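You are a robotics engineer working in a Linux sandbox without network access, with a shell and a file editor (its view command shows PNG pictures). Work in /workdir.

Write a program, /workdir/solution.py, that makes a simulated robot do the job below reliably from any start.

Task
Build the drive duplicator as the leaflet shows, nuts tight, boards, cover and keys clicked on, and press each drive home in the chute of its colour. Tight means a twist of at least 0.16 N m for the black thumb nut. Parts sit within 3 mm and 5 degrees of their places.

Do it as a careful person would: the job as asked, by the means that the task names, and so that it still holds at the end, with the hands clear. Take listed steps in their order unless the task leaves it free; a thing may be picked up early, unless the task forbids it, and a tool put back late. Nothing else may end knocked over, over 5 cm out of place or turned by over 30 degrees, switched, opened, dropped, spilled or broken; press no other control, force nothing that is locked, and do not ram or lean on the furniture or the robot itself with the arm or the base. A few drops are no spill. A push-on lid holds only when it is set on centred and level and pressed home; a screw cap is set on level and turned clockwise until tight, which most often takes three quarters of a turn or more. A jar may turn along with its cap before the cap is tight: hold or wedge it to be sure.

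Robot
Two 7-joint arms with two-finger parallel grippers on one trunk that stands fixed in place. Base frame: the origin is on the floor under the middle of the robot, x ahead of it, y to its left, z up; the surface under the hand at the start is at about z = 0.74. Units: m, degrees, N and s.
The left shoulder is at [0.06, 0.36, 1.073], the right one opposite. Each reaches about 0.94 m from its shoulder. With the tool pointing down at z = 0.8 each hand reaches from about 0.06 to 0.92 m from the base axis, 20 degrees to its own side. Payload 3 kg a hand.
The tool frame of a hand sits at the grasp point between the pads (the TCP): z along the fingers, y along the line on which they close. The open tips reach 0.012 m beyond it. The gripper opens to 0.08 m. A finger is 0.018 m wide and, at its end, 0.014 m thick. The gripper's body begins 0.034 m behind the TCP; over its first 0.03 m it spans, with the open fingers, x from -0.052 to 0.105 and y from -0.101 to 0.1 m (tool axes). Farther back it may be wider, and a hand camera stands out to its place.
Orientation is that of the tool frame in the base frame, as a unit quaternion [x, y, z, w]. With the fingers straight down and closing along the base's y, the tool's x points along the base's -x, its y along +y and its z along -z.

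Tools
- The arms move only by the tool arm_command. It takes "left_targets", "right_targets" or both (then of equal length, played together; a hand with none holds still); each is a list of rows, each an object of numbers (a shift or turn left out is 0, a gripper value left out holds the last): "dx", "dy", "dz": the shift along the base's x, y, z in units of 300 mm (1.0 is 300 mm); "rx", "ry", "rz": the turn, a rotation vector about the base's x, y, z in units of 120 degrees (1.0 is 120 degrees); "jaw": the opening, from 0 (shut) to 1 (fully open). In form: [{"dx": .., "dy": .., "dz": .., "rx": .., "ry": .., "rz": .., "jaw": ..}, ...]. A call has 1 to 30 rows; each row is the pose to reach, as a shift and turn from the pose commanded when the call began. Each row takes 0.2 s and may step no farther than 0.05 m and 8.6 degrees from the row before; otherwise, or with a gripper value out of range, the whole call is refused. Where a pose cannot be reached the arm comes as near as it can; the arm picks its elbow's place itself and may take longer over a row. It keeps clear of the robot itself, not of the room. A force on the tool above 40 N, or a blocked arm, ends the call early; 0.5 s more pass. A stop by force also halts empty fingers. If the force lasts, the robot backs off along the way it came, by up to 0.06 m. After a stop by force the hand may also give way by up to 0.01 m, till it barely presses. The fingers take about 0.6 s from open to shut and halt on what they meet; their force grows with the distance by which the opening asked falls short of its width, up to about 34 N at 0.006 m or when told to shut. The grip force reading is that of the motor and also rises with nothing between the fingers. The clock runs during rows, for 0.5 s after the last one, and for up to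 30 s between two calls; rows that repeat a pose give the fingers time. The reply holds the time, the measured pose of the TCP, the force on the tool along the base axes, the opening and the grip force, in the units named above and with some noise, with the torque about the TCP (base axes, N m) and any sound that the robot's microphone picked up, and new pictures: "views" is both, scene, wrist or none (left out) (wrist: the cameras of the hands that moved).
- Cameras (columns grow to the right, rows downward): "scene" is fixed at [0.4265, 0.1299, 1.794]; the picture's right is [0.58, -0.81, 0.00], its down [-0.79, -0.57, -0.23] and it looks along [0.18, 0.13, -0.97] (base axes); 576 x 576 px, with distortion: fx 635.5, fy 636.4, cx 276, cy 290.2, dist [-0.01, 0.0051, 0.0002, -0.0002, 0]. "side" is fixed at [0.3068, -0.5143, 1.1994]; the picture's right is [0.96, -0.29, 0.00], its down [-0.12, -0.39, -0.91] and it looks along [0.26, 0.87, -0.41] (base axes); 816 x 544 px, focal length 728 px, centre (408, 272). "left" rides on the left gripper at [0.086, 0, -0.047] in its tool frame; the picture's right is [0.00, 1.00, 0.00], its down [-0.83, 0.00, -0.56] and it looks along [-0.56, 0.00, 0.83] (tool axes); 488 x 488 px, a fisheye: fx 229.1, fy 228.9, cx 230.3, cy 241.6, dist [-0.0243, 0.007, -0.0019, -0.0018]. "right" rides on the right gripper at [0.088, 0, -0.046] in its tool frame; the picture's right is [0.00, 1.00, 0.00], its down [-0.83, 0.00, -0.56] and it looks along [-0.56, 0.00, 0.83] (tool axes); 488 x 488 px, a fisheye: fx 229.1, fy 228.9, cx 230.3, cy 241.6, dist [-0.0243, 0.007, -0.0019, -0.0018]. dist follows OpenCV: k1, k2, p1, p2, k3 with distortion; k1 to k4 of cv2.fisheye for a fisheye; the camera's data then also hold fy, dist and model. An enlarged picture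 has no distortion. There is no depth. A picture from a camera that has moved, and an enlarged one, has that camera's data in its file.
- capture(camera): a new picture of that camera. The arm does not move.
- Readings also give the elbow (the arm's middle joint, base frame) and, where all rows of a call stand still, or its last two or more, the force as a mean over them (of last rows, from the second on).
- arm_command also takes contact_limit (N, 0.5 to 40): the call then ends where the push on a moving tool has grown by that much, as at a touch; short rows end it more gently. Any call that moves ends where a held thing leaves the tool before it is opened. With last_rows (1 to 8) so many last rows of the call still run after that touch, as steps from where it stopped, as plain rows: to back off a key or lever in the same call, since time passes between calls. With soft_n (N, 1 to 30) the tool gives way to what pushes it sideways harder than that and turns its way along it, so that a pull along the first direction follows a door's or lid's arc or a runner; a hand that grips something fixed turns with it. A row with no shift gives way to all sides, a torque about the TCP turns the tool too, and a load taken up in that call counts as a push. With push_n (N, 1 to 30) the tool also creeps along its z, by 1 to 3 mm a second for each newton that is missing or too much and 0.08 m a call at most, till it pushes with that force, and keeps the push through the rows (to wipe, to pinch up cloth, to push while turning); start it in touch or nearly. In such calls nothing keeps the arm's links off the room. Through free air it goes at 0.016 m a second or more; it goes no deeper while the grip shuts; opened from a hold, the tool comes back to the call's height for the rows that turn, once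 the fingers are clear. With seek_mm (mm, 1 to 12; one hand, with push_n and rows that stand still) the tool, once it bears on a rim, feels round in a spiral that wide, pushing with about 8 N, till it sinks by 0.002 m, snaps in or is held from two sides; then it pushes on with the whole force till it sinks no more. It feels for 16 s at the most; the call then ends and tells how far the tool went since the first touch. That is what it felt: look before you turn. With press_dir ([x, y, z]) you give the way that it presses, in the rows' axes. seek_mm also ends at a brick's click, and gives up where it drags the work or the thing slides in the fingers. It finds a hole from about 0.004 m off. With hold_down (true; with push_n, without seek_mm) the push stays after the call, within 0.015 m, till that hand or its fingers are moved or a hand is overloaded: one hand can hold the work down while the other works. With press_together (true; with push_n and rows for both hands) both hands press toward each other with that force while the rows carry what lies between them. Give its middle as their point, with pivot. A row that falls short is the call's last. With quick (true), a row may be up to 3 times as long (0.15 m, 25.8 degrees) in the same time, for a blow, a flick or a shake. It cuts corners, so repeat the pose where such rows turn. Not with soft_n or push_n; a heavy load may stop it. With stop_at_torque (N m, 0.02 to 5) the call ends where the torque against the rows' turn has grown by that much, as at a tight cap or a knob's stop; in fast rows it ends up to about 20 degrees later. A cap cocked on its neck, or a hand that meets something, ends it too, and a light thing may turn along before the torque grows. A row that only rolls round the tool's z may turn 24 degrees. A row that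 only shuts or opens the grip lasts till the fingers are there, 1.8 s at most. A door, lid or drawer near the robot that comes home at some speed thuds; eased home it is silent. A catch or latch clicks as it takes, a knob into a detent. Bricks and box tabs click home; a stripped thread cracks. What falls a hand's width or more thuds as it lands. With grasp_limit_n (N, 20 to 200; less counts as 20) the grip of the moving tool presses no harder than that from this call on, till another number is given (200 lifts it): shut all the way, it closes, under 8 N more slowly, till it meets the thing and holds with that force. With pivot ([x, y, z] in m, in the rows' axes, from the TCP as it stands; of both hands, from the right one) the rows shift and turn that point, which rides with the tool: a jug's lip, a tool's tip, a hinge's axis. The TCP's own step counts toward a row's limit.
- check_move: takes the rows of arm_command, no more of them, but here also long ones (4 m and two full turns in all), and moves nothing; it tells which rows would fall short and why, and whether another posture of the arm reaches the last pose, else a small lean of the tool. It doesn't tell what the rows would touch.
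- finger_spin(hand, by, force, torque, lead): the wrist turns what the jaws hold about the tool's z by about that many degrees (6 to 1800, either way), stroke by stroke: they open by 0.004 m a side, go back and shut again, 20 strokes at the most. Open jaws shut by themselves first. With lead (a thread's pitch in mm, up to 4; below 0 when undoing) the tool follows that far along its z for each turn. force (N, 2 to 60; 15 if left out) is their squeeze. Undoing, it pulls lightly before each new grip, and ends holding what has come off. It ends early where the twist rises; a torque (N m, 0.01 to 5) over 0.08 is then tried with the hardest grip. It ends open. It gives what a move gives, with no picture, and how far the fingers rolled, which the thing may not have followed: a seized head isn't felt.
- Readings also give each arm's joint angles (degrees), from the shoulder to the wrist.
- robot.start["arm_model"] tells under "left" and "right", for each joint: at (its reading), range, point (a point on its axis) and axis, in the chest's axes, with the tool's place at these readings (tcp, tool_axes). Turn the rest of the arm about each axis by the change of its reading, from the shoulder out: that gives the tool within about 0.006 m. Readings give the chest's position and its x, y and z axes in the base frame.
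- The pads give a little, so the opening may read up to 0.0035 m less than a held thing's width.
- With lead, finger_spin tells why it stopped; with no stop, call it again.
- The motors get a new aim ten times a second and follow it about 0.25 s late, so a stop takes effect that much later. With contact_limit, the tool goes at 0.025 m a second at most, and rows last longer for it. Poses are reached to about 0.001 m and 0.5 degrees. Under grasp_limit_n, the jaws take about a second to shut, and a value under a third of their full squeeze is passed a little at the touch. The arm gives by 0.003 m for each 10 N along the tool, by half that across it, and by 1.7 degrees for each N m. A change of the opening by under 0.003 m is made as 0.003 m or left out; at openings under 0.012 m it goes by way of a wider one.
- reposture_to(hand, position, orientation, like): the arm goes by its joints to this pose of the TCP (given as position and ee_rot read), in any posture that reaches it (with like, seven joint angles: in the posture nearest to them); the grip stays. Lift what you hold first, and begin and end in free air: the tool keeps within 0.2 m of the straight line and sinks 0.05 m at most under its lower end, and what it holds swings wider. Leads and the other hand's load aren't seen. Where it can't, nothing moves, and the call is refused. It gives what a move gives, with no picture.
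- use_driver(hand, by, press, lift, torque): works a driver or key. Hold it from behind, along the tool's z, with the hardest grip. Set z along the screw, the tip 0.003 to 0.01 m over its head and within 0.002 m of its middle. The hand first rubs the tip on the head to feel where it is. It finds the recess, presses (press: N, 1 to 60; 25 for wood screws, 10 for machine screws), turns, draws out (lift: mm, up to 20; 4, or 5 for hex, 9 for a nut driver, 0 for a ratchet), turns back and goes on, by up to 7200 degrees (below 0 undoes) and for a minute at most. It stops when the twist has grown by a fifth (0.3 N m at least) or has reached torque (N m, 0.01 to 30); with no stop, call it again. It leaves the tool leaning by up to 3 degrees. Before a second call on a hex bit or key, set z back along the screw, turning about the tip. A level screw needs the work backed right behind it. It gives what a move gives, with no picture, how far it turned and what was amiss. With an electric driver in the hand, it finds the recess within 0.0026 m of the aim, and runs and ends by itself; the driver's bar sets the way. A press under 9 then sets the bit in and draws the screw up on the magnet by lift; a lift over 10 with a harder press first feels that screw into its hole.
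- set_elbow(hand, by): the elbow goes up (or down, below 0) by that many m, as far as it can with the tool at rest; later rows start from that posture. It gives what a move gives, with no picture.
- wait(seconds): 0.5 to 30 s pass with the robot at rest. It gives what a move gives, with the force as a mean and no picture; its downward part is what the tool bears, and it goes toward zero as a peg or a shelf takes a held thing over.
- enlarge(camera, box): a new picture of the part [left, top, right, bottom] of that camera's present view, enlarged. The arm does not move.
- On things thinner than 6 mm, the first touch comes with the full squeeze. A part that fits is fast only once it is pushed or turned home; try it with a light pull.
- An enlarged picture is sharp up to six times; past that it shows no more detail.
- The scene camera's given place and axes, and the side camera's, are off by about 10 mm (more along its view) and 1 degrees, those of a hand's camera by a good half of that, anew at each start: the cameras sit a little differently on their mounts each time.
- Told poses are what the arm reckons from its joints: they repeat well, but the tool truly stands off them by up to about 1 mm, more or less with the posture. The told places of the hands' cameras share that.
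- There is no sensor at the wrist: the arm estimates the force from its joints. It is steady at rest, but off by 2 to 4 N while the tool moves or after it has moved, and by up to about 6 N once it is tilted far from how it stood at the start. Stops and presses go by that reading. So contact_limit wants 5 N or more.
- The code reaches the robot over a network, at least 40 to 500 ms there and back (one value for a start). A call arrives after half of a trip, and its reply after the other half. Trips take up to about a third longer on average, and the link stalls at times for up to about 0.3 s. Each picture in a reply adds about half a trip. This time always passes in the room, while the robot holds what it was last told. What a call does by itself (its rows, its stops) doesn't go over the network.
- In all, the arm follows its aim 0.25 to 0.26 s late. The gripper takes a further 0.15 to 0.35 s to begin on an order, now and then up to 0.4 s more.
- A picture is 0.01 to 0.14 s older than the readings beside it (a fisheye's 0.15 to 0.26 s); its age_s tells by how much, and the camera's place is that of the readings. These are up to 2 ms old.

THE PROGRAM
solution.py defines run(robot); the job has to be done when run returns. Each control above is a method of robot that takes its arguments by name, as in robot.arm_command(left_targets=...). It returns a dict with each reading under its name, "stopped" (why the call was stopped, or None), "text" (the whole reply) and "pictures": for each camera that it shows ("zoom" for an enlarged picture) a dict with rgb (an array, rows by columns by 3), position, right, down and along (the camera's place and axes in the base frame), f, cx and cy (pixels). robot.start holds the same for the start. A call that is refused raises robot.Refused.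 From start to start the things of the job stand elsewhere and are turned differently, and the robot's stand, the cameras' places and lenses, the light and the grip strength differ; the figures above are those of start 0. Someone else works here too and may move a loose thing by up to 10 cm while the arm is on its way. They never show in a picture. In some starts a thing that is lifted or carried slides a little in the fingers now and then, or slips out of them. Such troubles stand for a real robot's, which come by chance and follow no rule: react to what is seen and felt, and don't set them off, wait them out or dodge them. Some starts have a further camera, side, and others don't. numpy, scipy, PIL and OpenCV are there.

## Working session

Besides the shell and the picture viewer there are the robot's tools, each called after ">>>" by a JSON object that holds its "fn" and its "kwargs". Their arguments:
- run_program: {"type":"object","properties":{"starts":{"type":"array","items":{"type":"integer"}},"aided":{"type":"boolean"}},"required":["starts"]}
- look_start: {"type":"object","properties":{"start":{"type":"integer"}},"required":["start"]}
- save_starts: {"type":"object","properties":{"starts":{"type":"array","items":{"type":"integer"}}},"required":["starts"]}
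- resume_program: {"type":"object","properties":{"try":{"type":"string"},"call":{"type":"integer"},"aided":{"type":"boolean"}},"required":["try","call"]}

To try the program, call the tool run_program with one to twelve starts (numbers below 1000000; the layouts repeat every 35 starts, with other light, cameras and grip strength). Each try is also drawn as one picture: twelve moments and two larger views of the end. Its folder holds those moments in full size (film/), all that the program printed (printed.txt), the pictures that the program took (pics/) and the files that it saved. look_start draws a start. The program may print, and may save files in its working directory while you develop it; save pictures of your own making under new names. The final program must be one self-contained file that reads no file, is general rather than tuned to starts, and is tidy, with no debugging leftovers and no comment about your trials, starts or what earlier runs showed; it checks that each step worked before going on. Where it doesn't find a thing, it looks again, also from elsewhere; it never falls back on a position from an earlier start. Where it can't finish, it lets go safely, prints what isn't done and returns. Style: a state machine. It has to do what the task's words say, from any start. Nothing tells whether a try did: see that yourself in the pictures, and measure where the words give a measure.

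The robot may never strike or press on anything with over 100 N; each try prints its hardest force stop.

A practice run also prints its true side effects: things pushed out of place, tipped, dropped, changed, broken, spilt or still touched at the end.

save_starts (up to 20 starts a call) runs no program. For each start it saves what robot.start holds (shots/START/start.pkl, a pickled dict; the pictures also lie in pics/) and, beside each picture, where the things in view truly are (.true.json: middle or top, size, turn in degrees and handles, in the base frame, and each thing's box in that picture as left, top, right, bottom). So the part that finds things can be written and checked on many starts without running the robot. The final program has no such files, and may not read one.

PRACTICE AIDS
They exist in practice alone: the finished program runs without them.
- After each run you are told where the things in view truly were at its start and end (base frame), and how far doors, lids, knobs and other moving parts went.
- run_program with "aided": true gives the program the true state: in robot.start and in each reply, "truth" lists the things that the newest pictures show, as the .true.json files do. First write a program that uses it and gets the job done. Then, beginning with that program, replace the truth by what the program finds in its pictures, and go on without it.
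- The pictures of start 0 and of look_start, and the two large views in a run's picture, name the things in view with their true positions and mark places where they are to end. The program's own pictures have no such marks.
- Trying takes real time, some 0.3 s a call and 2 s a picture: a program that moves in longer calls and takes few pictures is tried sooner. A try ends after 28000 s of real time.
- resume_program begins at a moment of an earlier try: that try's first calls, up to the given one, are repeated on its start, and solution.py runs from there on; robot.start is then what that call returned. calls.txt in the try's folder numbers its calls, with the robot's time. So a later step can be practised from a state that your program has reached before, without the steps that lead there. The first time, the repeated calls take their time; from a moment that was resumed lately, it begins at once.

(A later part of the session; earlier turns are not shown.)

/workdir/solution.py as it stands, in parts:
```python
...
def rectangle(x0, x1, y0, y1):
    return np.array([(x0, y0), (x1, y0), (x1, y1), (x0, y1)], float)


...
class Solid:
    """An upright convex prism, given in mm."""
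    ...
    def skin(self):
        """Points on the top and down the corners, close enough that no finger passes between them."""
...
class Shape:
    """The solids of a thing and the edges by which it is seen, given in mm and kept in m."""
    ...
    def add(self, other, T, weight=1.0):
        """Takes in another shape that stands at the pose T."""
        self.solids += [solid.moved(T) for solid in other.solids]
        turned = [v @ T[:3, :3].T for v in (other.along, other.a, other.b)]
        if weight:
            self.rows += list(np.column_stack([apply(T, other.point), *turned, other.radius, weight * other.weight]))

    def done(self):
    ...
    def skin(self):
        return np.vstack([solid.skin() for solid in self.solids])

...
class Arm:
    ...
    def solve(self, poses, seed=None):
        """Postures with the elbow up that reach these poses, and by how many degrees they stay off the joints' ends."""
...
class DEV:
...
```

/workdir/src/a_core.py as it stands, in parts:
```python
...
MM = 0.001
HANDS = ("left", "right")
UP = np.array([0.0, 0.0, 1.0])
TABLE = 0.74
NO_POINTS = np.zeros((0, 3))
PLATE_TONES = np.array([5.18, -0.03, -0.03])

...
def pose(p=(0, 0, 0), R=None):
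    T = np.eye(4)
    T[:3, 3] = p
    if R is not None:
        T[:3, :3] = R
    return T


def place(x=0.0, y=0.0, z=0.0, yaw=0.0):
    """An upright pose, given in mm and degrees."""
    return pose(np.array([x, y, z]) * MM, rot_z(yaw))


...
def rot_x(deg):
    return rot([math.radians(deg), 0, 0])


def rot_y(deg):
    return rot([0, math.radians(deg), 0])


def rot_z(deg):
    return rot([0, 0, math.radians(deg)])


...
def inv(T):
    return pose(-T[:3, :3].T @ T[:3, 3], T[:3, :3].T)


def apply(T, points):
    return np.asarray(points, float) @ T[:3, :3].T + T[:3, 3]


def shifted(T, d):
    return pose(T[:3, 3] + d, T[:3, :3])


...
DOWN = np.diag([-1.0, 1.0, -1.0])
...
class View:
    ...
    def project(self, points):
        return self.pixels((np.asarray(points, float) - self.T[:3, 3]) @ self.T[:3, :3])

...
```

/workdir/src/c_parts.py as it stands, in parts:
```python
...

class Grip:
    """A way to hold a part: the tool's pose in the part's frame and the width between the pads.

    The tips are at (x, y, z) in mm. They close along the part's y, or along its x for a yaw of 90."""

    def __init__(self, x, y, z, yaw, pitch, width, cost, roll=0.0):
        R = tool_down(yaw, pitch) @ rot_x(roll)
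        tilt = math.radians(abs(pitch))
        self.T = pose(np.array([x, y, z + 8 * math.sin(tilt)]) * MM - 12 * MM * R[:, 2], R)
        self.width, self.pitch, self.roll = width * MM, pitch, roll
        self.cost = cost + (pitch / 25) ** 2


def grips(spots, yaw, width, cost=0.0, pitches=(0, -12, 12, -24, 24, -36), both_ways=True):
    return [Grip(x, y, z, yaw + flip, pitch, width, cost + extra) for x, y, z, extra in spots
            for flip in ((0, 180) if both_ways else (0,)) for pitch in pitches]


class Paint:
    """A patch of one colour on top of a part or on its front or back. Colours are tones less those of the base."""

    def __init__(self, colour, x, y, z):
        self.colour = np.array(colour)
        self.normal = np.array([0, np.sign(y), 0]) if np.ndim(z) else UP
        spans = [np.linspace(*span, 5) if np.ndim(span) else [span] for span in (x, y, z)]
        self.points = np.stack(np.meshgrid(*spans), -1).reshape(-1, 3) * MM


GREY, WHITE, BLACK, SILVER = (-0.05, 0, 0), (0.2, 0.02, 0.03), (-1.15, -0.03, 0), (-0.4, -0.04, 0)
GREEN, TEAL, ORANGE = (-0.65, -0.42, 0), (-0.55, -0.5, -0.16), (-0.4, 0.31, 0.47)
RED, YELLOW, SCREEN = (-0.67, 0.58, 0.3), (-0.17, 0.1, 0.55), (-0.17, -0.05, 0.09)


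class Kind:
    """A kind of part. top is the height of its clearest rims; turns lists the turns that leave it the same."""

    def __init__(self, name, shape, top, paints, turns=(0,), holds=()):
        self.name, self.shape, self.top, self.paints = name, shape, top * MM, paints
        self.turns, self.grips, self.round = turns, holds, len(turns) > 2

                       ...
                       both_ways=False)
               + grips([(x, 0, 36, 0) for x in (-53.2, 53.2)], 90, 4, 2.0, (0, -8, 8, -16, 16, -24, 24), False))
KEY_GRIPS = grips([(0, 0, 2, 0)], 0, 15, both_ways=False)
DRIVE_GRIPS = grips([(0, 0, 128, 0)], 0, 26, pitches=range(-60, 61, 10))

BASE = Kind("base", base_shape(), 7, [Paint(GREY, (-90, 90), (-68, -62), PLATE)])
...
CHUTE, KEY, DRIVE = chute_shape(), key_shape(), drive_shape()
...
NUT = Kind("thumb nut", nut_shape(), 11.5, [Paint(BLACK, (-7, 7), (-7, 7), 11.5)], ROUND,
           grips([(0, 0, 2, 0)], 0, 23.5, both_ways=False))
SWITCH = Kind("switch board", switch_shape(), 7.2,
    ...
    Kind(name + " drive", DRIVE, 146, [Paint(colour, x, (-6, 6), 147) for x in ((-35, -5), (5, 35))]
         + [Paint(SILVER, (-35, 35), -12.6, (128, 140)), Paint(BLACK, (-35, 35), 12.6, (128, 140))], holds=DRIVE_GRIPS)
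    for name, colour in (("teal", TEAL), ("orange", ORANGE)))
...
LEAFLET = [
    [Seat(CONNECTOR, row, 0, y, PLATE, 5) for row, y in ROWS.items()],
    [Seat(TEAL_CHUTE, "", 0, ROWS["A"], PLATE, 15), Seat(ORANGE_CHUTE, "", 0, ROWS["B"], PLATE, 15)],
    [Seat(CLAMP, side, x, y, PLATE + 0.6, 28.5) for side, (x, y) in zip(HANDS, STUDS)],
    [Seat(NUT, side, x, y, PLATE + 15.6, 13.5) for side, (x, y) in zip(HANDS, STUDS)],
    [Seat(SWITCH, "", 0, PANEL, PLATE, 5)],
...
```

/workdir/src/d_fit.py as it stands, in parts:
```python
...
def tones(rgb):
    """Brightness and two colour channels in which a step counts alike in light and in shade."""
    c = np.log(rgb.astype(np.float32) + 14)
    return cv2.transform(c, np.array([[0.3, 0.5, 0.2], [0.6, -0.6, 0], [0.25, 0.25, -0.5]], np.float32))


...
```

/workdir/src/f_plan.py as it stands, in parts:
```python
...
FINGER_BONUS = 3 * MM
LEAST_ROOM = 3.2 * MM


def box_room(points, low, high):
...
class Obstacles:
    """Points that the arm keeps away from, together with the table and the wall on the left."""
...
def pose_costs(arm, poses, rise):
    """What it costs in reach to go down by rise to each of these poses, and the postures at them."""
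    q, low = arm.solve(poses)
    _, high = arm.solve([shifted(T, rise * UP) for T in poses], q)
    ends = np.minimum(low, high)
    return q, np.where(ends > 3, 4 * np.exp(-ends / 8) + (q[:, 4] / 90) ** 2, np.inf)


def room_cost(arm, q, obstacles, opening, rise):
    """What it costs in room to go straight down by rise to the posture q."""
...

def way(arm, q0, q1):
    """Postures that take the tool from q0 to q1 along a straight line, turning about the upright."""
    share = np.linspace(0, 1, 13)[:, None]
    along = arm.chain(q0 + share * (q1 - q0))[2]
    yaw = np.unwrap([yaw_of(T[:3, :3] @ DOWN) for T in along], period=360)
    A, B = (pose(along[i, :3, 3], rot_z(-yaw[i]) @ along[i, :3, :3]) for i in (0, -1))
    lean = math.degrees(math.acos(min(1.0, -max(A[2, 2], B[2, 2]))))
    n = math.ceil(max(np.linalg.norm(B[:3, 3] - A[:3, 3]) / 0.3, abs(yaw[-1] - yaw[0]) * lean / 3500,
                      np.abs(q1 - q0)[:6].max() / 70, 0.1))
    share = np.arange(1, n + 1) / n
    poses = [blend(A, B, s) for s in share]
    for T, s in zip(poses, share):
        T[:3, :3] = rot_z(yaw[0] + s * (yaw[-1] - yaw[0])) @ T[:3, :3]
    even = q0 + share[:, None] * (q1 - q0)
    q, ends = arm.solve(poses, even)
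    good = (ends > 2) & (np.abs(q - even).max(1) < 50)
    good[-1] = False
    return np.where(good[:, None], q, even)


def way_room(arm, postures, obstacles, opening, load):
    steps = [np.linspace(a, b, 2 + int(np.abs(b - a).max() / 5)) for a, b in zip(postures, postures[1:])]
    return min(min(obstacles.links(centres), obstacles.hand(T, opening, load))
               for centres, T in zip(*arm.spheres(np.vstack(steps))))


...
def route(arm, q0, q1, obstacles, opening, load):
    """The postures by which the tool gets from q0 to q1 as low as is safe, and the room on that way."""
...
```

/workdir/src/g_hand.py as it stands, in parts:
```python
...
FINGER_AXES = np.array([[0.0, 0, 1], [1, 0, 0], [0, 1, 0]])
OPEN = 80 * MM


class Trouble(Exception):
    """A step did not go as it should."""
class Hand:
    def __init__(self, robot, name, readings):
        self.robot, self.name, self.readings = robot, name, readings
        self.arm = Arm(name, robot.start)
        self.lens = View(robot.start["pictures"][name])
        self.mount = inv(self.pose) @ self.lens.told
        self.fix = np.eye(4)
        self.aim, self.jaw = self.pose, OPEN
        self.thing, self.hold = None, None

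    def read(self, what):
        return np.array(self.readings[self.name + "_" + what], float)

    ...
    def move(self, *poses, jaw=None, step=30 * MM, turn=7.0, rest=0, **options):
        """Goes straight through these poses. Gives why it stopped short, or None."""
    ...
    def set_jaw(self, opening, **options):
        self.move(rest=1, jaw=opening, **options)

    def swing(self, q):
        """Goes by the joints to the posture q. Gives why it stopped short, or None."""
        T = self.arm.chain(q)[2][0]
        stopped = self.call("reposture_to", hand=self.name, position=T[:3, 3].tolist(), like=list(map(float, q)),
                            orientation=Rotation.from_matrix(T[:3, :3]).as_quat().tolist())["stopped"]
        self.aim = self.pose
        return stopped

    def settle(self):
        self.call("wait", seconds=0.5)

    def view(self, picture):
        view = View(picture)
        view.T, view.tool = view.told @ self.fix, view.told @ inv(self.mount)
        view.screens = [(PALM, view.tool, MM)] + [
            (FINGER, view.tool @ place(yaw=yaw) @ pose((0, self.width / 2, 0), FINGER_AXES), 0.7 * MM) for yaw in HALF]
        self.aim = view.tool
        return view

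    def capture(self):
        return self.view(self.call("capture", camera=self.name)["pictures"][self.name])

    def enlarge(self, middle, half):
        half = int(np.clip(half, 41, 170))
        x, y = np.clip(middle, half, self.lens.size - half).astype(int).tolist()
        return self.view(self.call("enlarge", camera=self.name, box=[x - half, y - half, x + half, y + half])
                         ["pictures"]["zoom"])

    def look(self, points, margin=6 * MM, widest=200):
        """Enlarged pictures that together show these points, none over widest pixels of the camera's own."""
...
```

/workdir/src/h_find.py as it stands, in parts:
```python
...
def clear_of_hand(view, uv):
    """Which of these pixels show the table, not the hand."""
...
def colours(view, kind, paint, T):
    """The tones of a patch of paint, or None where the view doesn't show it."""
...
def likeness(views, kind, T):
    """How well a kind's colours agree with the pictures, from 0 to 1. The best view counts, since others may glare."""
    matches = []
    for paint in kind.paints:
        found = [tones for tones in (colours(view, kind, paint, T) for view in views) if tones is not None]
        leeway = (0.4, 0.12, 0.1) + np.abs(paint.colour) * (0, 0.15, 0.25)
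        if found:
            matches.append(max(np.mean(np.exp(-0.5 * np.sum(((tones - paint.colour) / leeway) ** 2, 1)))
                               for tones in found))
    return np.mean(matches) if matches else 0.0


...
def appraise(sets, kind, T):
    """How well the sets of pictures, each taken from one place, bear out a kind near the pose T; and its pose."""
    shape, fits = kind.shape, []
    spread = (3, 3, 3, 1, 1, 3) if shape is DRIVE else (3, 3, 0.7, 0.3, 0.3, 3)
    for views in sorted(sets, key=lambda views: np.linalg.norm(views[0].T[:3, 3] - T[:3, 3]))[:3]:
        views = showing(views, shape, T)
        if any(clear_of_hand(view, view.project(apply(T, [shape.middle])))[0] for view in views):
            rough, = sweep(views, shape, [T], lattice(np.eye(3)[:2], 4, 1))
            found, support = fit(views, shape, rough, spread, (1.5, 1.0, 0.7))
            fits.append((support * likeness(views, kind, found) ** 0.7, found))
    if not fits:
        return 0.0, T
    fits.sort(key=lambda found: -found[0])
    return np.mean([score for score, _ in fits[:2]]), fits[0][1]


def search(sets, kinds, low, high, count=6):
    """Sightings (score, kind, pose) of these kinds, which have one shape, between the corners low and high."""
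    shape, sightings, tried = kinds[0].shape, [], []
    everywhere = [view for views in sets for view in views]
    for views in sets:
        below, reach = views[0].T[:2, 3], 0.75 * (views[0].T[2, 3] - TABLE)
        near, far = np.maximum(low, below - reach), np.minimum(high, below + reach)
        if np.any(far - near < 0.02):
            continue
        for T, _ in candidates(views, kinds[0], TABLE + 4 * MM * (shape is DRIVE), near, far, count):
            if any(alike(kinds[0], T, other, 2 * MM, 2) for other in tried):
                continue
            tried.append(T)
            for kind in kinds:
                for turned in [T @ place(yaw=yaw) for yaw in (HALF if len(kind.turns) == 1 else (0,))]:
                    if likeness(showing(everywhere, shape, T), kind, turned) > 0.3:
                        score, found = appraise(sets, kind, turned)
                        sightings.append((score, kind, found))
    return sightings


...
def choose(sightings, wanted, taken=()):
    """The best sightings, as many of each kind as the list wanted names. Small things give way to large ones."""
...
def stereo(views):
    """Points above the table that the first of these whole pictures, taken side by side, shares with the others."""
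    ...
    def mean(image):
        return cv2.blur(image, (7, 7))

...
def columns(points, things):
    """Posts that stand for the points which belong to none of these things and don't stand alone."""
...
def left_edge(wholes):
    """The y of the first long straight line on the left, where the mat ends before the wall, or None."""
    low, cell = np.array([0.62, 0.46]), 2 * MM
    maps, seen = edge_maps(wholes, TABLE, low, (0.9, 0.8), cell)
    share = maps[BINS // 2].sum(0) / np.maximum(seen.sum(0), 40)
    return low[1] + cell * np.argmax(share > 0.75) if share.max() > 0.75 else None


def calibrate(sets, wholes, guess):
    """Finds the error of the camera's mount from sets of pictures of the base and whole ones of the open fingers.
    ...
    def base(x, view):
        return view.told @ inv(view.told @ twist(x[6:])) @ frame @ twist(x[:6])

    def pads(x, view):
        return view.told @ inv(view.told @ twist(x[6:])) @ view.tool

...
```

View /workdir/v/a.png

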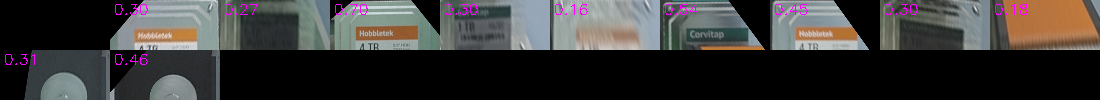

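```bash
cd /workdir && python3 - <<'EOF'
p='src/c_parts.py'; s=open(p).read()
a=s.index('class Grip:'); b=s.index('GREY, WHITE')
s=s[:a]+'''class Grip:
    """A way to hold a part: the tool's pose T in the part's frame and the width between the pads.

    The tips are at (x, y, z) in mm. They close along the part's y, or along its x for a yaw of 90. A tall part at
    the end of the reach is first met with the hand rolled sideways, and lines up with the pads as it is lifted."""

    def __init__(self, x, y, z, yaw, pitch, width, cost, roll):
        R = tool_down(yaw, pitch)
        self.T = pose(np.array([x, y, z + 8 * abs(math.sin(math.radians(pitch)))]) * MM - 12 * MM * R[:, 2], R)
        self.first = self.T @ place(z=4) @ pose(R=rot_x(roll)) @ place(z=-4)
        self.width, self.roll = width * MM, roll
        self.opening = min(OPEN, self.width + (10 + 0.5 * abs(roll)) * MM)
        self.cost = cost + (pitch / 25) ** 2 + (10 + abs(roll) if roll else 0)


def grips(spots, yaw, width, cost=0.0, pitches=(0, -12, 12, -24, 24, -36), both_ways=True, rolls=(0,)):
    return [Grip(x, y, z, yaw + flip, pitch, width, cost + extra, roll) for x, y, z, extra in spots
            for flip in ((0, 180) if both_ways else (0,)) for pitch in pitches for roll in rolls]


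class Paint:
    """A patch of one colour on top of a part or on its front or back. Colours are tones less those of the base."""

    def __init__(self, colour, x, y, z):
        light = np.exp(np.linalg.solve(TONES, colour))
        self.colours = np.log(light + GLARES[:, None]) @ TONES.T
        self.leeway = (0.4, 0.1, 0.09) + np.abs(self.colours) * (0, 0.2, 0.25)
        self.normal = np.array([0, np.sign(y), 0]) if np.ndim(z) else UP
        spans = [np.linspace(*span, 5) if np.ndim(span) else [span] for span in (x, y, z)]
        self.points = np.stack(np.meshgrid(*spans), -1).reshape(-1, 3) * MM

    def agreement(self, tones):
        """How well these tones agree with the paint under more or less glare, from 0 to 1."""
        misses = np.sum(((tones[:, None] - self.colours) / self.leeway) ** 2, -1)
        return np.mean(np.max(np.exp(-0.5 * misses - 0.7 * GLARES), 1))


GLARES = np.array([0, 0.12, 0.3, 0.6])
'''+s[b:]
s=s.replace('''               + grips([(x, 0, 36, 0) for x in (-53.2, 53.2)], 90, 4, 2.0, (0, -8, 8, -16, 16, -24, 24), False))''',
'''               + grips([(x, 0, 36, 0) for x in (-53.2, 53.2)], 90, 4, 2.0, (0, -8, 8, -16, 16, -24, 24), False)
               + grips([(0, 0, 36, 0)], 0, 35, 0, (0, -15, 15), False, (-16, -8, 8, 16)))''')
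s=s.replace("DRIVE_GRIPS = grips([(0, 0, 128, 0)], 0, 26, pitches=range(-60, 61, 10))",
'''DRIVE_GRIPS = (grips([(0, 0, 128, 0), (-30, 0, 126, 4), (30, 0, 126, 4)], 0, 25.5, pitches=range(-60, 61, 10))
               + grips([(0, 0, 128, 0)], 0, 25.5, pitches=range(-45, 46, 15), rolls=(-20, -15, -10, -5, 5, 10, 15, 20)))''')
s=s.replace("grips([(0, 0, 2, 0)], 0, 23.5, both_ways=False))","grips([(0, 0, 2, 0)], 0, 23.5, pitches=(0, -8, 8, -16, 16, -24, 24, -36), both_ways=False))")
s=s.replace("Paint(SILVER, (-35, 35), -12.6, (128, 140)), Paint(BLACK, (-35, 35), 12.6, (128, 140))","Paint(SILVER, (-35, 35), -12.6, (131, 140)), Paint(BLACK, (-35, 35), 12.6, (131, 140))")
open(p,'w').write(s)

p='src/a_core.py'; s=open(p).read()
s=s.replace('PLATE_TONES = ','OPEN = 80 * MM\nTONES = np.array([[0.3, 0.5, 0.2], [0.6, -0.6, 0], [0.25, 0.25, -0.5]], np.float32)\nPLATE_TONES = ')
open(p,'w').write(s)
p='src/d_fit.py'; s=open(p).read()
s=s.replace('''    c = np.log(rgb.astype(np.float32) + 14)
    return cv2.transform(c, np.array([[0.3, 0.5, 0.2], [0.6, -0.6, 0], [0.25, 0.25, -0.5]], np.float32))''','''    return cv2.transform(np.log(rgb.astype(np.float32) + 14), TONES)''')
open(p,'w').write(s)
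p='src/g_hand.py'; s=open(p).read()
s=s.replace('OPEN = 80 * MM\n','')
s=s.replace("        self.fix = np.eye(4)\n","        self.fix, self.grey = np.eye(4), PLATE_TONES\n")
s=s.replace("        view.T, view.tool = view.told @ self.fix, view.told @ inv(self.mount)\n","        view.T, view.tool, view.grey = view.told @ self.fix, view.told @ inv(self.mount), self.grey\n")
open(p,'w').write(s)
p='src/h_find.py'; s=open(p).read()
a=s.index('        leeway = (0.4'); b=s.index('    return np.mean(matches)')
s=s[:a]+'''        if found:
            matches.append(max(map(paint.agreement, found)))
'''+s[b:]
s=s.replace("        if any(clear_of_hand(view, view.project(apply(T, [shape.middle])))[0] for view in views):",
"        if any(clear_of_hand(view, view.project(apply(T, [kind.top * UP])))[0] for view in views):")
s=s.replace("0.75 * (views[0].T[2, 3] - TABLE)","0.85 * (views[0].T[2, 3] - TABLE)")
open(p,'w').write(s)

p='src/f_plan.py'; s=open(p).read()
s=s.replace('''def way(arm, q0, q1):''','''class Approach:
    """How one hand can come down on a part at the pose T, grip by grip. The room is worked out only as needed."""

    def __init__(self, hand, kind, T, obstacles, rise, picking):
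        self.hand, self.kind, self.obstacles, self.rise, self.picking = hand, kind, obstacles, rise, picking
        self.places = [T @ place(yaw=turn) for turn in kind.turns]
        q, costs = pose_costs(hand.arm, [at @ (grip.first if picking else grip.T) for grip in kind.grips
                                         for at in self.places], rise)
        self.postures, self.costs = q.reshape(len(kind.grips), -1, 7), costs.reshape(len(kind.grips), -1)
        self.known = {}

    def best(self, number):
        """The cost, the part's pose and the posture of the best way to come down in this grip."""
        if number not in self.known:
            grip, best = self.kind.grips[number], (np.inf, None, None)
            opening = grip.opening if self.picking else grip.width + RELEASE
            for i in np.argsort(self.costs[number]):
                cost, q = self.costs[number, i], self.postures[number, i]
                if cost < best[0]:
                    cost += room_cost(self.hand.arm, q, self.obstacles, opening, self.rise)
                    best = min(best, (cost, self.places[i], q), key=lambda way: way[0])
            self.known[number] = best
        return self.known[number]


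class Plan:
    """The cheapest grip in which a hand can both pick a thing up and put it down."""

    def __init__(self, thing, pick, put, bar=np.inf):
        self.thing, self.hand, self.rise, self.cost = thing, pick.hand, put.rise, np.inf
        own = np.array([grip.cost for grip in thing.kind.grips])
        bounds = own + pick.costs.min(1) + put.costs.min(1)
        for i in np.argsort(bounds):
            if bounds[i] < min(bar, self.cost) and pick.best(i)[0] < np.inf:
                cost = own[i] + pick.best(i)[0] + put.best(i)[0]
                if cost < self.cost:
                    self.cost, self.grip = cost, thing.kind.grips[i]
                    (_, self.start, self.first), (_, self.goal, self.last) = pick.best(i), put.best(i)


def way(arm, q0, q1):''')
s=s.replace("LEAST_ROOM = 3.2 * MM\n","LEAST_ROOM = 3.2 * MM\nRELEASE = 3 * MM\n")
open(p,'w').write(s)
EOF
cat > src/i_cell.py <<'EOF'
# ---------------------------------------------------------------- the table, and the hands' ways over it

TALLEST = 0.16
PARKS = {"left": (0.25, 0.38, 1.22), "right": (0.25, -0.48, 1.18)}
STATIONS = {"left": ((0.45, 0.36), (0.62, 0.2), (0.78, 0.38)), "right": ((0.45, -0.05), (0.76, 0.1), (0.74, -0.16))}
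CORNERS = np.array([(0.22, -0.4), (1.05, 0.7)])
SEATS = [seat for step in LEAFLET for seat in step]
HOVER = 55 * MM
RACK = Solid(rectangle(-63, 63, -26, 26), -4, 27)


class Station:
    """Pictures taken from one place above the table: enlarged ones, and whole ones from a little way apart."""

    def __init__(self, hand, steps):
        hand.settle()
        self.hand, self.wholes = hand, [hand.capture()]
        below = self.wholes[0].project(self.wholes[0].T[:3, 3] - UP)
        self.zooms = [hand.enlarge(below + (x, y), 57) for x in (-100, 0, 100) for y in (-100, 0, 100)]
        start = hand.aim
        for step in steps:
            hand.move(shifted(start, step))
            hand.settle()
            self.wholes.append(hand.capture())


class Cell:
    """What is known of the table. Until it has been surveyed, the hands stay high and away from the wall."""

    def __init__(self, robot):
        readings = dict(robot.start)
        self.hands = [Hand(robot, name, readings) for name in HANDS]
        self.base, self.things = None, []
        self.clutter, self.wall, self.surveyed = NO_POINTS, 0.545, False

    def seated(self):
        return [thing for thing in self.things if thing.seat]

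    def assembly(self, without=None):
        """The base with all that is seated on it, as one shape."""
        shape = Shape()
        shape.add(BASE.shape, np.eye(4))
        for thing in self.seated():
            if thing is not without:
                shape.add(thing.kind.shape, inv(self.base.T) @ thing.T, 0.4)
        return shape.done()

    def move_base(self, T):
        for thing in self.seated():
            thing.T = T @ inv(self.base.T) @ thing.T
        self.base.T = T

    def obstacles(self, without=None):
        if not self.surveyed:
            return Obstacles(NO_POINTS, TABLE + TALLEST, self.wall)
        skins = [apply(thing.T, thing.kind.shape.skin) for thing in self.things + [self.base] if thing is not without]
        return Obstacles(np.vstack(skins + [self.clutter]), TABLE, self.wall)

    def screens(self, thing):
        """The things near this one, which may hide some of it."""
        return [(other.kind.shape, other.T, 0.5 * MM) for other in self.things
                if other is not thing and np.linalg.norm(other.T[:3, 3] - thing.T[:3, 3]) < 0.2]

    # ---- ways

    def travel(self, hand, q):
        """Takes a hand to the posture q, with the other one out of its way."""
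        for other in self.hands:
            if other is not hand:
                self.park(other)
        self.follow(hand, q)

    def park(self, hand):
        spot = pose(PARKS[hand.name], DOWN)
        if np.linalg.norm(hand.pose[:3, 3] - spot[:3, 3]) > 0.03:
            self.follow(hand, hand.arm.solve(spot)[0][0])

    def follow(self, hand, q):
        postures, _ = route(hand.arm, hand.posture, q, self.obstacles(hand.thing), hand.width, hand.load)
        for posture in postures:
            stopped = hand.swing(posture)
            if stopped:
                raise Trouble(f"the {hand.name} arm stopped on its way: {stopped}")

    def viewpoints(self, hand, target, distance, pitch, tilt):
        """Postures, the easiest first, in which the camera is that far from target and tilt degrees off its upright."""
        yaws = np.arange(-180, 180, 20)
        poses = [pose(target + distance * rot_z(yaw) @ rot_y(-tilt) @ UP - R @ hand.mount[:3, 3], R)
                 for yaw, R in ((yaw, tool_down(yaw, pitch)) for yaw in yaws)]
        postures, ends = hand.arm.solve(poses)
        obstacles = self.obstacles(hand.thing)
        cost = np.abs(postures[:, 4]) - np.minimum(ends, 40)
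        return [postures[i] for i in np.argsort(cost) if ends[i] > 12 and abs(postures[i, 4]) < 70
                and way_room(hand.arm, [postures[i]] * 2, obstacles, OPEN, None) > 15 * MM]

    # ---- looking over the table

    def overview(self, spots, steps=()):
        """Stations above these spots (hand, place), as far as they can be reached."""
        stations = []
        for hand, spot in spots:
            postures = self.viewpoints(hand, np.r_[spot, TABLE], 0.4, -20, 0)
            if postures:
                self.travel(hand, postures[0])
                if hand.width < 0.9 * OPEN:
                    hand.set_jaw(OPEN)
                stations.append(Station(hand, [np.multiply(step, (1, hand.arm.side, 1)) for step in steps]))
        return stations

    def all_spots(self):
        return [(hand, spot) for hand in self.hands for spot in STATIONS[hand.name]]

    def orbit(self, hand):
        """Sets of pictures of the base from all round it."""
        sets, target = [], apply(self.base.T, BASE.shape.middle)
        rounds = [sorted(self.viewpoints(hand, target, 0.31, pitch, tilt), key=lambda q: q[6])
                  for pitch, tilt in ((-20, 0), (5, 25))]
        postures = [found[i] for found in rounds if found for i in {0, len(found) // 2, len(found) - 1}]
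        for q in sorted(postures, key=lambda q: q[6]):
            self.travel(hand, q)
            hand.settle()
            sets.append(hand.look(apply(self.base.T, BASE.shape.corners), 15 * MM, 150))
        return sets

    def tune(self, hand, stations):
        """Learns the mount and the colours of a hand's camera from the base, and corrects its pictures."""
        sets, own = self.orbit(hand), [station for station in stations if station.hand is hand]
        fix, T, support = calibrate(sets, [station.wholes[0] for station in own], self.base.T)
        if support < 0.5:
            raise Trouble(f"the {hand.name} camera did not make out the base")
        hand.fix, self.base.T = fix, T
        for view in sum(sets + [station.wholes + station.zooms for station in own], []):
            view.T = view.told @ fix
        plate = [colours(view, BASE, BASE.paints[0], T) for view in sum(sets, [])]
        hand.grey = hand.grey + np.median(np.vstack([tones for tones in plate if tones is not None] or [[0, 0, 0]]), 0)
        for station in own:
            for view in station.zooms:
                view.grey = hand.grey

    def missing(self):
        kinds = [seat.kind for seat in SEATS]
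        for thing in self.things:
            kinds.remove(thing.kind)
        return kinds

    def gather(self, stations):
        """Seeks the kinds that are missing in these stations' pictures."""
        sets, wanted, sightings = [station.zooms for station in stations], self.missing(), []
        for shape in dict.fromkeys(kind.shape for kind in wanted):
            sightings += search(sets, [kind for kind in dict.fromkeys(wanted) if kind.shape is shape], *CORNERS)
        self.things += choose(sightings, wanted, self.things + [self.base])

    def survey(self):
        """Finds the base, the parts, the wall and whatever else stands on the table."""
        stations = self.overview(self.all_spots(), [(0, -0.045, 0), (-0.045, 0, 0)])
        bases = choose(search([station.zooms for station in stations], [BASE], *CORNERS), [BASE])
        if not bases:
            raise Trouble("the base was not found")
        self.base, self.things = bases[0], []
        for hand in self.hands[::-1]:
            self.tune(hand, stations)
        self.gather(stations)
        points = np.vstack([stereo(station.wholes) for station in stations])
        racks = [apply(thing.T, RACK.skin()) for thing in self.things if thing.kind.shape is DRIVE]
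        self.clutter = np.vstack([columns(points, self.things + [self.base])] + racks)
        edge = left_edge([view for station in stations for view in station.wholes])
        self.wall, self.surveyed = edge + 0.028 if edge else self.wall, True

    # ---- choosing a grip

    def approaches(self, thing, T, rise, picking):
        """Each hand's ways to a thing, were it at the pose T."""
        obstacles = self.obstacles(thing)
        if picking:
            obstacles = Obstacles(np.vstack([obstacles.points, apply(T, thing.kind.shape.skin)]), TABLE, self.wall)
        return [Approach(hand, thing.kind, T, obstacles, rise, picking) for hand in self.hands]

    def free_spots(self, thing, near):
        """Places on the table with room round them for this thing and the fingers, those near that point first."""
        grid = np.stack(np.meshgrid(np.arange(0.34, 0.76, 0.02), np.arange(-0.2, self.wall - 0.12, 0.02)), -1)
        grid = grid.reshape(-1, 2)
        room = cdist(grid, self.obstacles(thing).points[:, :2]).min(1) - np.abs(thing.kind.shape.corners[:, :2]).max()
        order = np.argsort(np.linalg.norm(grid - near, axis=1) - 8 * np.minimum(room, 45 * MM))
        spots = []
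        for i in order[room[order] > 12 * MM]:
            if len(spots) < 6 and all(np.linalg.norm(grid[i] - spot) > 0.07 for spot in spots):
                spots.append(grid[i])
        return spots

    def relay(self, thing, picks, puts):
        """The first of two moves that take a thing to its seat by way of a free spot, or None."""
        best, bar = None, np.inf
        for spot in self.free_spots(thing, (0.5, 0.15)):
            for yaw in {1: range(0, 360, 45), 2: range(0, 180, 30)}.get(len(thing.kind.turns), [0]):
                T = pose((*spot, TABLE), rot_z(yaw))
                second = cheapest(thing, self.approaches(thing, T, HOVER, True), puts, bar)
                first = second and cheapest(thing, picks, self.approaches(thing, T, 20 * MM, False), bar - second.cost)
                if first:
                    best, bar = first, first.cost + second.cost
            if best:
                best.cost = bar
                break
        return best

    def plan(self, seats):
        """The best next move toward filling one of these seats: the plan, and the seat if it ends there."""
        best, pairs = (None, None), []
        for seat in seats:
            for thing in self.things:
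                if thing.kind is seat.kind and not thing.seat:
                    picks = self.approaches(thing, thing.T, HOVER, True)
                    puts = self.approaches(thing, shifted(self.base.T @ seat.T, seat.early * UP), seat.entry + 8 * MM,
                                           False)
                    for put in puts if seat.kind is NUT else ():
                        put.costs[1:] = np.inf
                    pairs.append((thing, picks, puts))
                    plan = cheapest(thing, picks, puts, best[0].cost if best[0] else np.inf)
                    best = (plan, seat) if plan else best
        if not best[0]:
            relays = [plan for plan in (self.relay(*pair) for pair in pairs) if plan]
            best = min(relays, key=lambda plan: plan.cost, default=None), None
        return best
EOF
python3 - <<'EOF'
p='/workdir/src/f_plan.py'; s=open(p).read()
s=s.replace('''def way(arm, q0, q1):''','''def cheapest(thing, picks, puts, bar):
    """The best of the hands' plans that costs less than bar, or None."""
    best = None
    for pick, put in zip(picks, puts):
        plan = Plan(thing, pick, put, bar)
        if plan.cost < bar:
            best, bar = plan, plan.cost
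    return best


def way(arm, q0, q1):''')
open(p,'w').write(s)
EOF
cat > dev/e9.py <<'EOF'
def run(robot):
    cell=Cell(robot); DEV.keep='exact'
    _St=Station.__init__
    k=[0]
    def St(self,hand,steps):
        DEV.tag='over%s%d'%(hand.name[0],k[0]); k[0]+=1; _St(self,hand,steps); DEV.tag='orbit'
    Station.__init__=St
    cell.survey()
    pickle.dump({h.name:h.fix for h in cell.hands},open('cal.pkl','wb'))
    pickle.dump(dict(things=[(t.kind.name,t.T) for t in cell.things+[cell.base]],clutter=cell.clutter,wall=cell.wall,grey={h.name:h.grey for h in cell.hands}),open('cell.pkl','wb'))
    print('missing',[k.name for k in cell.missing()],cell.wall,len(cell.clutter),DEV.n,cell.hands[0].readings['clock'],round(time.time()-DEV.t0))
EOF
python3 dev/build.py dev/e9.py && python3 -c "
import ast;ast.parse(open('/workdir/solution.py').read())"
```

```text
(no output)
```

>>> {"fn": "run_program", "kwargs": {"starts": [0,1,4,12,15,22,26,31]}}

```text
start 0: the program ran to its end; ended at 180 s after 161 calls; force stops 0; side effects: none; picture: runs/015_start0/film.png
truly, at the start (base frame, m): duplicator base middle [0.637, 0.275, 0.759], turned -87.0 degrees; orange drive chute middle [0.751, 0.283, 0.766], turned -90.0 degrees; teal drive chute middle [0.825, 0.225, 0.766], turned -85.0 degrees; clamp bar middle [0.414, 0.524, 0.747], turned 52.0 degrees; clamp bar middle [0.467, 0.417, 0.747], turned 78.0 degrees; connector board middle [0.458, 0.033, 0.747], turned 11.0 degrees; target drive middle [0.674, 0.072, 0.817], turned -119.0 degrees; connector board middle [0.565, -0.017, 0.747], turned -179.0 degrees; source drive middle [0.719, 0.047, 0.817], turned -119.0 degrees; black thumb nut middle [0.832, 0.089, 0.746], turned -109.0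 degrees; black thumb nut middle [0.453, 0.143, 0.746], turned 93.0 degrees; switch board middle [0.844, 0.598, 0.751], turned 48.0 degrees; display module middle [0.449, 0.277, 0.748], turned 18.0 degrees; switch cover middle [0.596, 0.556, 0.748], turned 84.0 degrees; white key cap middle [0.529, 0.225, 0.746], turned 67.0 degrees; red key cap middle [0.688, 0.42, 0.746], turned -158.0 degrees
truly, at the end (base frame, m): duplicator base middle [0.637, 0.275, 0.759], turned -87.0 degrees; orange drive chute middle [0.751, 0.283, 0.766], turned -90.0 degrees; teal drive chute middle [0.825, 0.225, 0.766], turned -85.0 degrees; clamp bar middle [0.414, 0.524, 0.747], turned 52.0 degrees; clamp bar middle [0.467, 0.417, 0.747], turned 78.0 degrees; connector board middle [0.458, 0.033, 0.747], turned 11.0 degrees; target drive middle [0.674, 0.072, 0.817], turned -119.0 degrees; connector board middle [0.565, -0.017, 0.747], turned -179.0 degrees; source drive middle [0.719, 0.047, 0.817], turned -119.0 degrees; black thumb nut middle [0.832, 0.089, 0.746], turned -109.0 degrees; black thumb nut middle [0.453, 0.143, 0.746], turned 93.0 degrees; switch board middle [0.844, 0.598, 0.751], turned 48.0 degrees; display module middle [0.449, 0.277, 0.748], turned 18.0 degrees; switch cover middle [0.596, 0.556, 0.748], turned 84.0 degrees; white key cap middle [0.529, 0.225, 0.746], turned 67.0 degrees; red key cap middle [0.688, 0.42, 0.746], turned -158.0 degrees
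missing [] 0.6980000000000001 11094 97 177.2 1377

start 1: the simulator could not run this start; take another

start 4: the simulator could not run this start; take another

start 12: the simulator could not run this start; take another

start 15: the simulator could not run this start; take another

start 22: the program ran to its end; ended at 192 s after 176 calls; force stops 0; side effects: none; picture: runs/015_start22/film.png
truly, at the start (base frame, m): duplicator base middle [0.444, 0.168, 0.759], turned -173.0 degrees; orange drive chute middle [0.75, 0.15, 0.766], turned -82.0 degrees; teal drive chute middle [0.83, 0.166, 0.766], turned -92.0 degrees; clamp bar middle [0.602, 0.229, 0.747], turned -16.0 degrees; clamp bar middle [0.749, 0.333, 0.747], turned -119.0 degrees; connector board middle [0.499, -0.044, 0.747], turned 78.0 degrees; target drive middle [0.762, -0.029, 0.817], turned -102.0 degrees; connector board middle [0.677, 0.17, 0.747], turned 79.0 degrees; source drive middle [0.813, -0.04, 0.817], turned -102.0 degrees; black thumb nut middle [0.595, 0.088, 0.746], turned -21.0 degrees; black thumb nut middle [0.615, 0.032, 0.746], turned 15.0 degrees; switch board middle [0.413, 0.444, 0.751], turned 18.0 degrees; display module middle [0.759, 0.472, 0.748], turned 1.0 degrees; switch cover middle [0.557, 0.409, 0.748], turned 52.0 degrees; white key cap middle [0.653, 0.304, 0.746], turned -152.0 degrees; red key cap middle [0.416, 0.308, 0.746], turned -8.0 degrees
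truly, at the end (base frame, m): duplicator base middle [0.444, 0.168, 0.759], turned -173.0 degrees; orange drive chute middle [0.75, 0.15, 0.766], turned -82.0 degrees; teal drive chute middle [0.83, 0.166, 0.766], turned -92.0 degrees; clamp bar middle [0.602, 0.229, 0.747], turned -16.0 degrees; clamp bar middle [0.749, 0.333, 0.747], turned -119.0 degrees; connector board middle [0.499, -0.044, 0.747], turned 78.0 degrees; target drive middle [0.762, -0.029, 0.817], turned -102.0 degrees; connector board middle [0.677, 0.17, 0.747], turned 79.0 degrees; source drive middle [0.813, -0.04, 0.817], turned -102.0 degrees; black thumb nut middle [0.595, 0.088, 0.746], turned -21.0 degrees; black thumb nut middle [0.615, 0.032, 0.746], turned 15.0 degrees; switch board middle [0.413, 0.444, 0.751], turned 18.0 degrees; display module middle [0.759, 0.472, 0.748], turned 1.0 degrees; switch cover middle [0.557, 0.409, 0.748], turned 52.0 degrees; white key cap middle [0.653, 0.304, 0.746], turned -152.0 degrees; red key cap middle [0.416, 0.308, 0.746], turned -8.0 degrees
missing [] 0.5940000000000001 5811 104 190.1 1396

start 26: the simulator could not run this start; take another

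start 31: the simulator could not run this start; take another
```

```bash
cd /workdir; ls runs | tail -12; for d in runs/015* runs/016*; do [ -d $d ] && echo $d $(ls $d | wc -l) $(du -sh $d | cut -f1) $(ls $d | grep -v pkl | tr '\n' ' '); done; free -m; df -h /workdir /tmp | cat; nproc; cat /sys/fs/cgroup/memory.max /sys/fs/cgroup/memory.peak /sys/fs/cgroup/memory.events /sys/fs/cgroup/cpu.max 2>/dev/null; ps aux --sort=-rss | head -8 | cut -c1-200; wc -l src/*.py
```

```text
013_start33
013_start4
014_start15
014_start22
015_start0
015_start1
015_start12
015_start15
015_start22
015_start26
015_start31
015_start4
runs/015_start0 106 51M calls.txt film film.png log.txt pics printed.txt solution.py
runs/015_start1 76 37M log.txt pics printed.txt solution.py
runs/015_start12 76 41M log.txt pics printed.txt solution.py
runs/015_start15 76 42M log.txt pics printed.txt solution.py
runs/015_start22 113 50M calls.txt film film.png log.txt pics printed.txt solution.py
runs/015_start26 76 40M log.txt pics printed.txt solution.py
runs/015_start31 76 35M log.txt pics printed.txt solution.py
runs/015_start4 76 40M log.txt pics printed.txt solution.py
               total        used        free      shared  buff/cache   available
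Mem:            3984         320        3713          13         148        3663
Swap:              0           0           0
Filesystem      Size  Used Avail Use% Mounted on
/dev/vda        252G  2.8G   79G   4% /
/dev/vda        252G  2.8G   79G   4% /
2
USER       PID %CPU %MEM    VSZ   RSS TTY      STAT START   TIME COMMAND
root         1  0.4  0.3  65504 13160 ?        S<Ll 00:03   0:32 /process_api --firecracker-init --addr 0.0.0.0:2024 --max-ws-buffer-size 32768 --block-local-connections --log-vsock-port 5002 --contro
agent    12991  0.0  0.1   7112  4236 ?        R    02:06   0:00 ps aux --sort=-rss
agent    12993  0.0  0.0   7696  3360 ?        S    02:06   0:00 cut -c1-200
agent    12992  0.0  0.0   7696  3252 ?        S    02:06   0:00 head -8
agent    12900  0.0  0.0   5956  3216 ?        S    02:06   0:00 bash /dev/fd/3
agent      434  0.0  0.0   5956  3100 ?        Ss   00:04   0:00 bash /dev/fd/3
  159 src/a_core.py
  159 src/b_shape.py
  232 src/c_parts.py
  164 src/d_fit.py
   78 src/e_arm.py
  183 src/f_plan.py
  137 src/g_hand.py
  251 src/h_find.py
  222 src/i_cell.py
 1585 total
```

```bash
cd /workdir && tail -5 runs/015_start0/log.txt; ls -l --time-style=full-iso runs/015_start0 | awk '{print $7,$9}' | sed -n '2,200p' | awk 'NR%9==0'; head -c 600 runs/015_start0/calls.txt; tail -3 runs/015_start0/calls.txt | cut -c1-200
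```

```text
   #136 149.0 l repo  [572.4 275.5 996.6] F [ 0.   0.8 -0.6] w79.9 g0 
   #140 155.6 l repo  [ 615.7  309.6 1001. ] F [-1.7  0.8 -0.7] w79.9 g0 
   #146 162.6 l repo  [698.2 251.3 996.4] F [-0.6  2.6  0.7] w79.9 g0 
   #152 170.6 l repo  [ 631.2  233.3 1001.9] F [-0.2  1.6 -1. ] w79.9 g0 
   #156 175.7 l repo  [605.1 331.2 996.6] F [-0.1  0.1 -0.8] w79.9 g0 
01:39:29.691280033 p002_overl0.pkl
01:39:40.659522969 p011_overl0.pkl
01:39:50.799478225 p020_overl1.pkl
01:40:03.925876413 p029_overl2.pkl
01:40:21.868929983 p038_overr3.pkl
01:40:32.116956502 p047_overr3.pkl
01:40:41.841090074 p056_overr4.pkl
01:40:55.494328559 p065_overr5.pkl
02:00:17.132292620 p074_orbit.pkl
02:00:45.603771403 p083_orbit.pkl
02:00:58.198245462 p092_orbit.pkl
1 2.2 s reposture_to
2 4.6 s reposture_to
3 7.2 s reposture_to
4 8.4 s wait
5 8.7 s capture
6 9.2 s enlarge
7 9.7 s enlarge
8 10.2 s enlarge
9 10.7 s enlarge
10 11.2 s enlarge
11 11.7 s enlarge
12 12.2 s enlarge
13 12.7 s enlarge
14 13.2 s enlarge
15 15.3 s arm_command
16 16.6 s wait
17 16.9 s capture
18 18.4 s arm_command
19 19.7 s wait
20 20.0 s capture
21 22.9 s reposture_to
22 24.1 s wait
23 24.4 s capture
24 24.9 s enlarge
25 25.4 s enlarge
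26 25.9 s enlarge
27 26.4 s enlarge
28 27.1 s enlarge
29 27.6 s enlarge
30 28.1 s enlarge
31 28.6 s enlarge
32 29.1 s enlarge
33 30.5 s arm_command
34159 178.6 s enlarge
160 179.2 s enlarge
161 180.0 s enlarge
```

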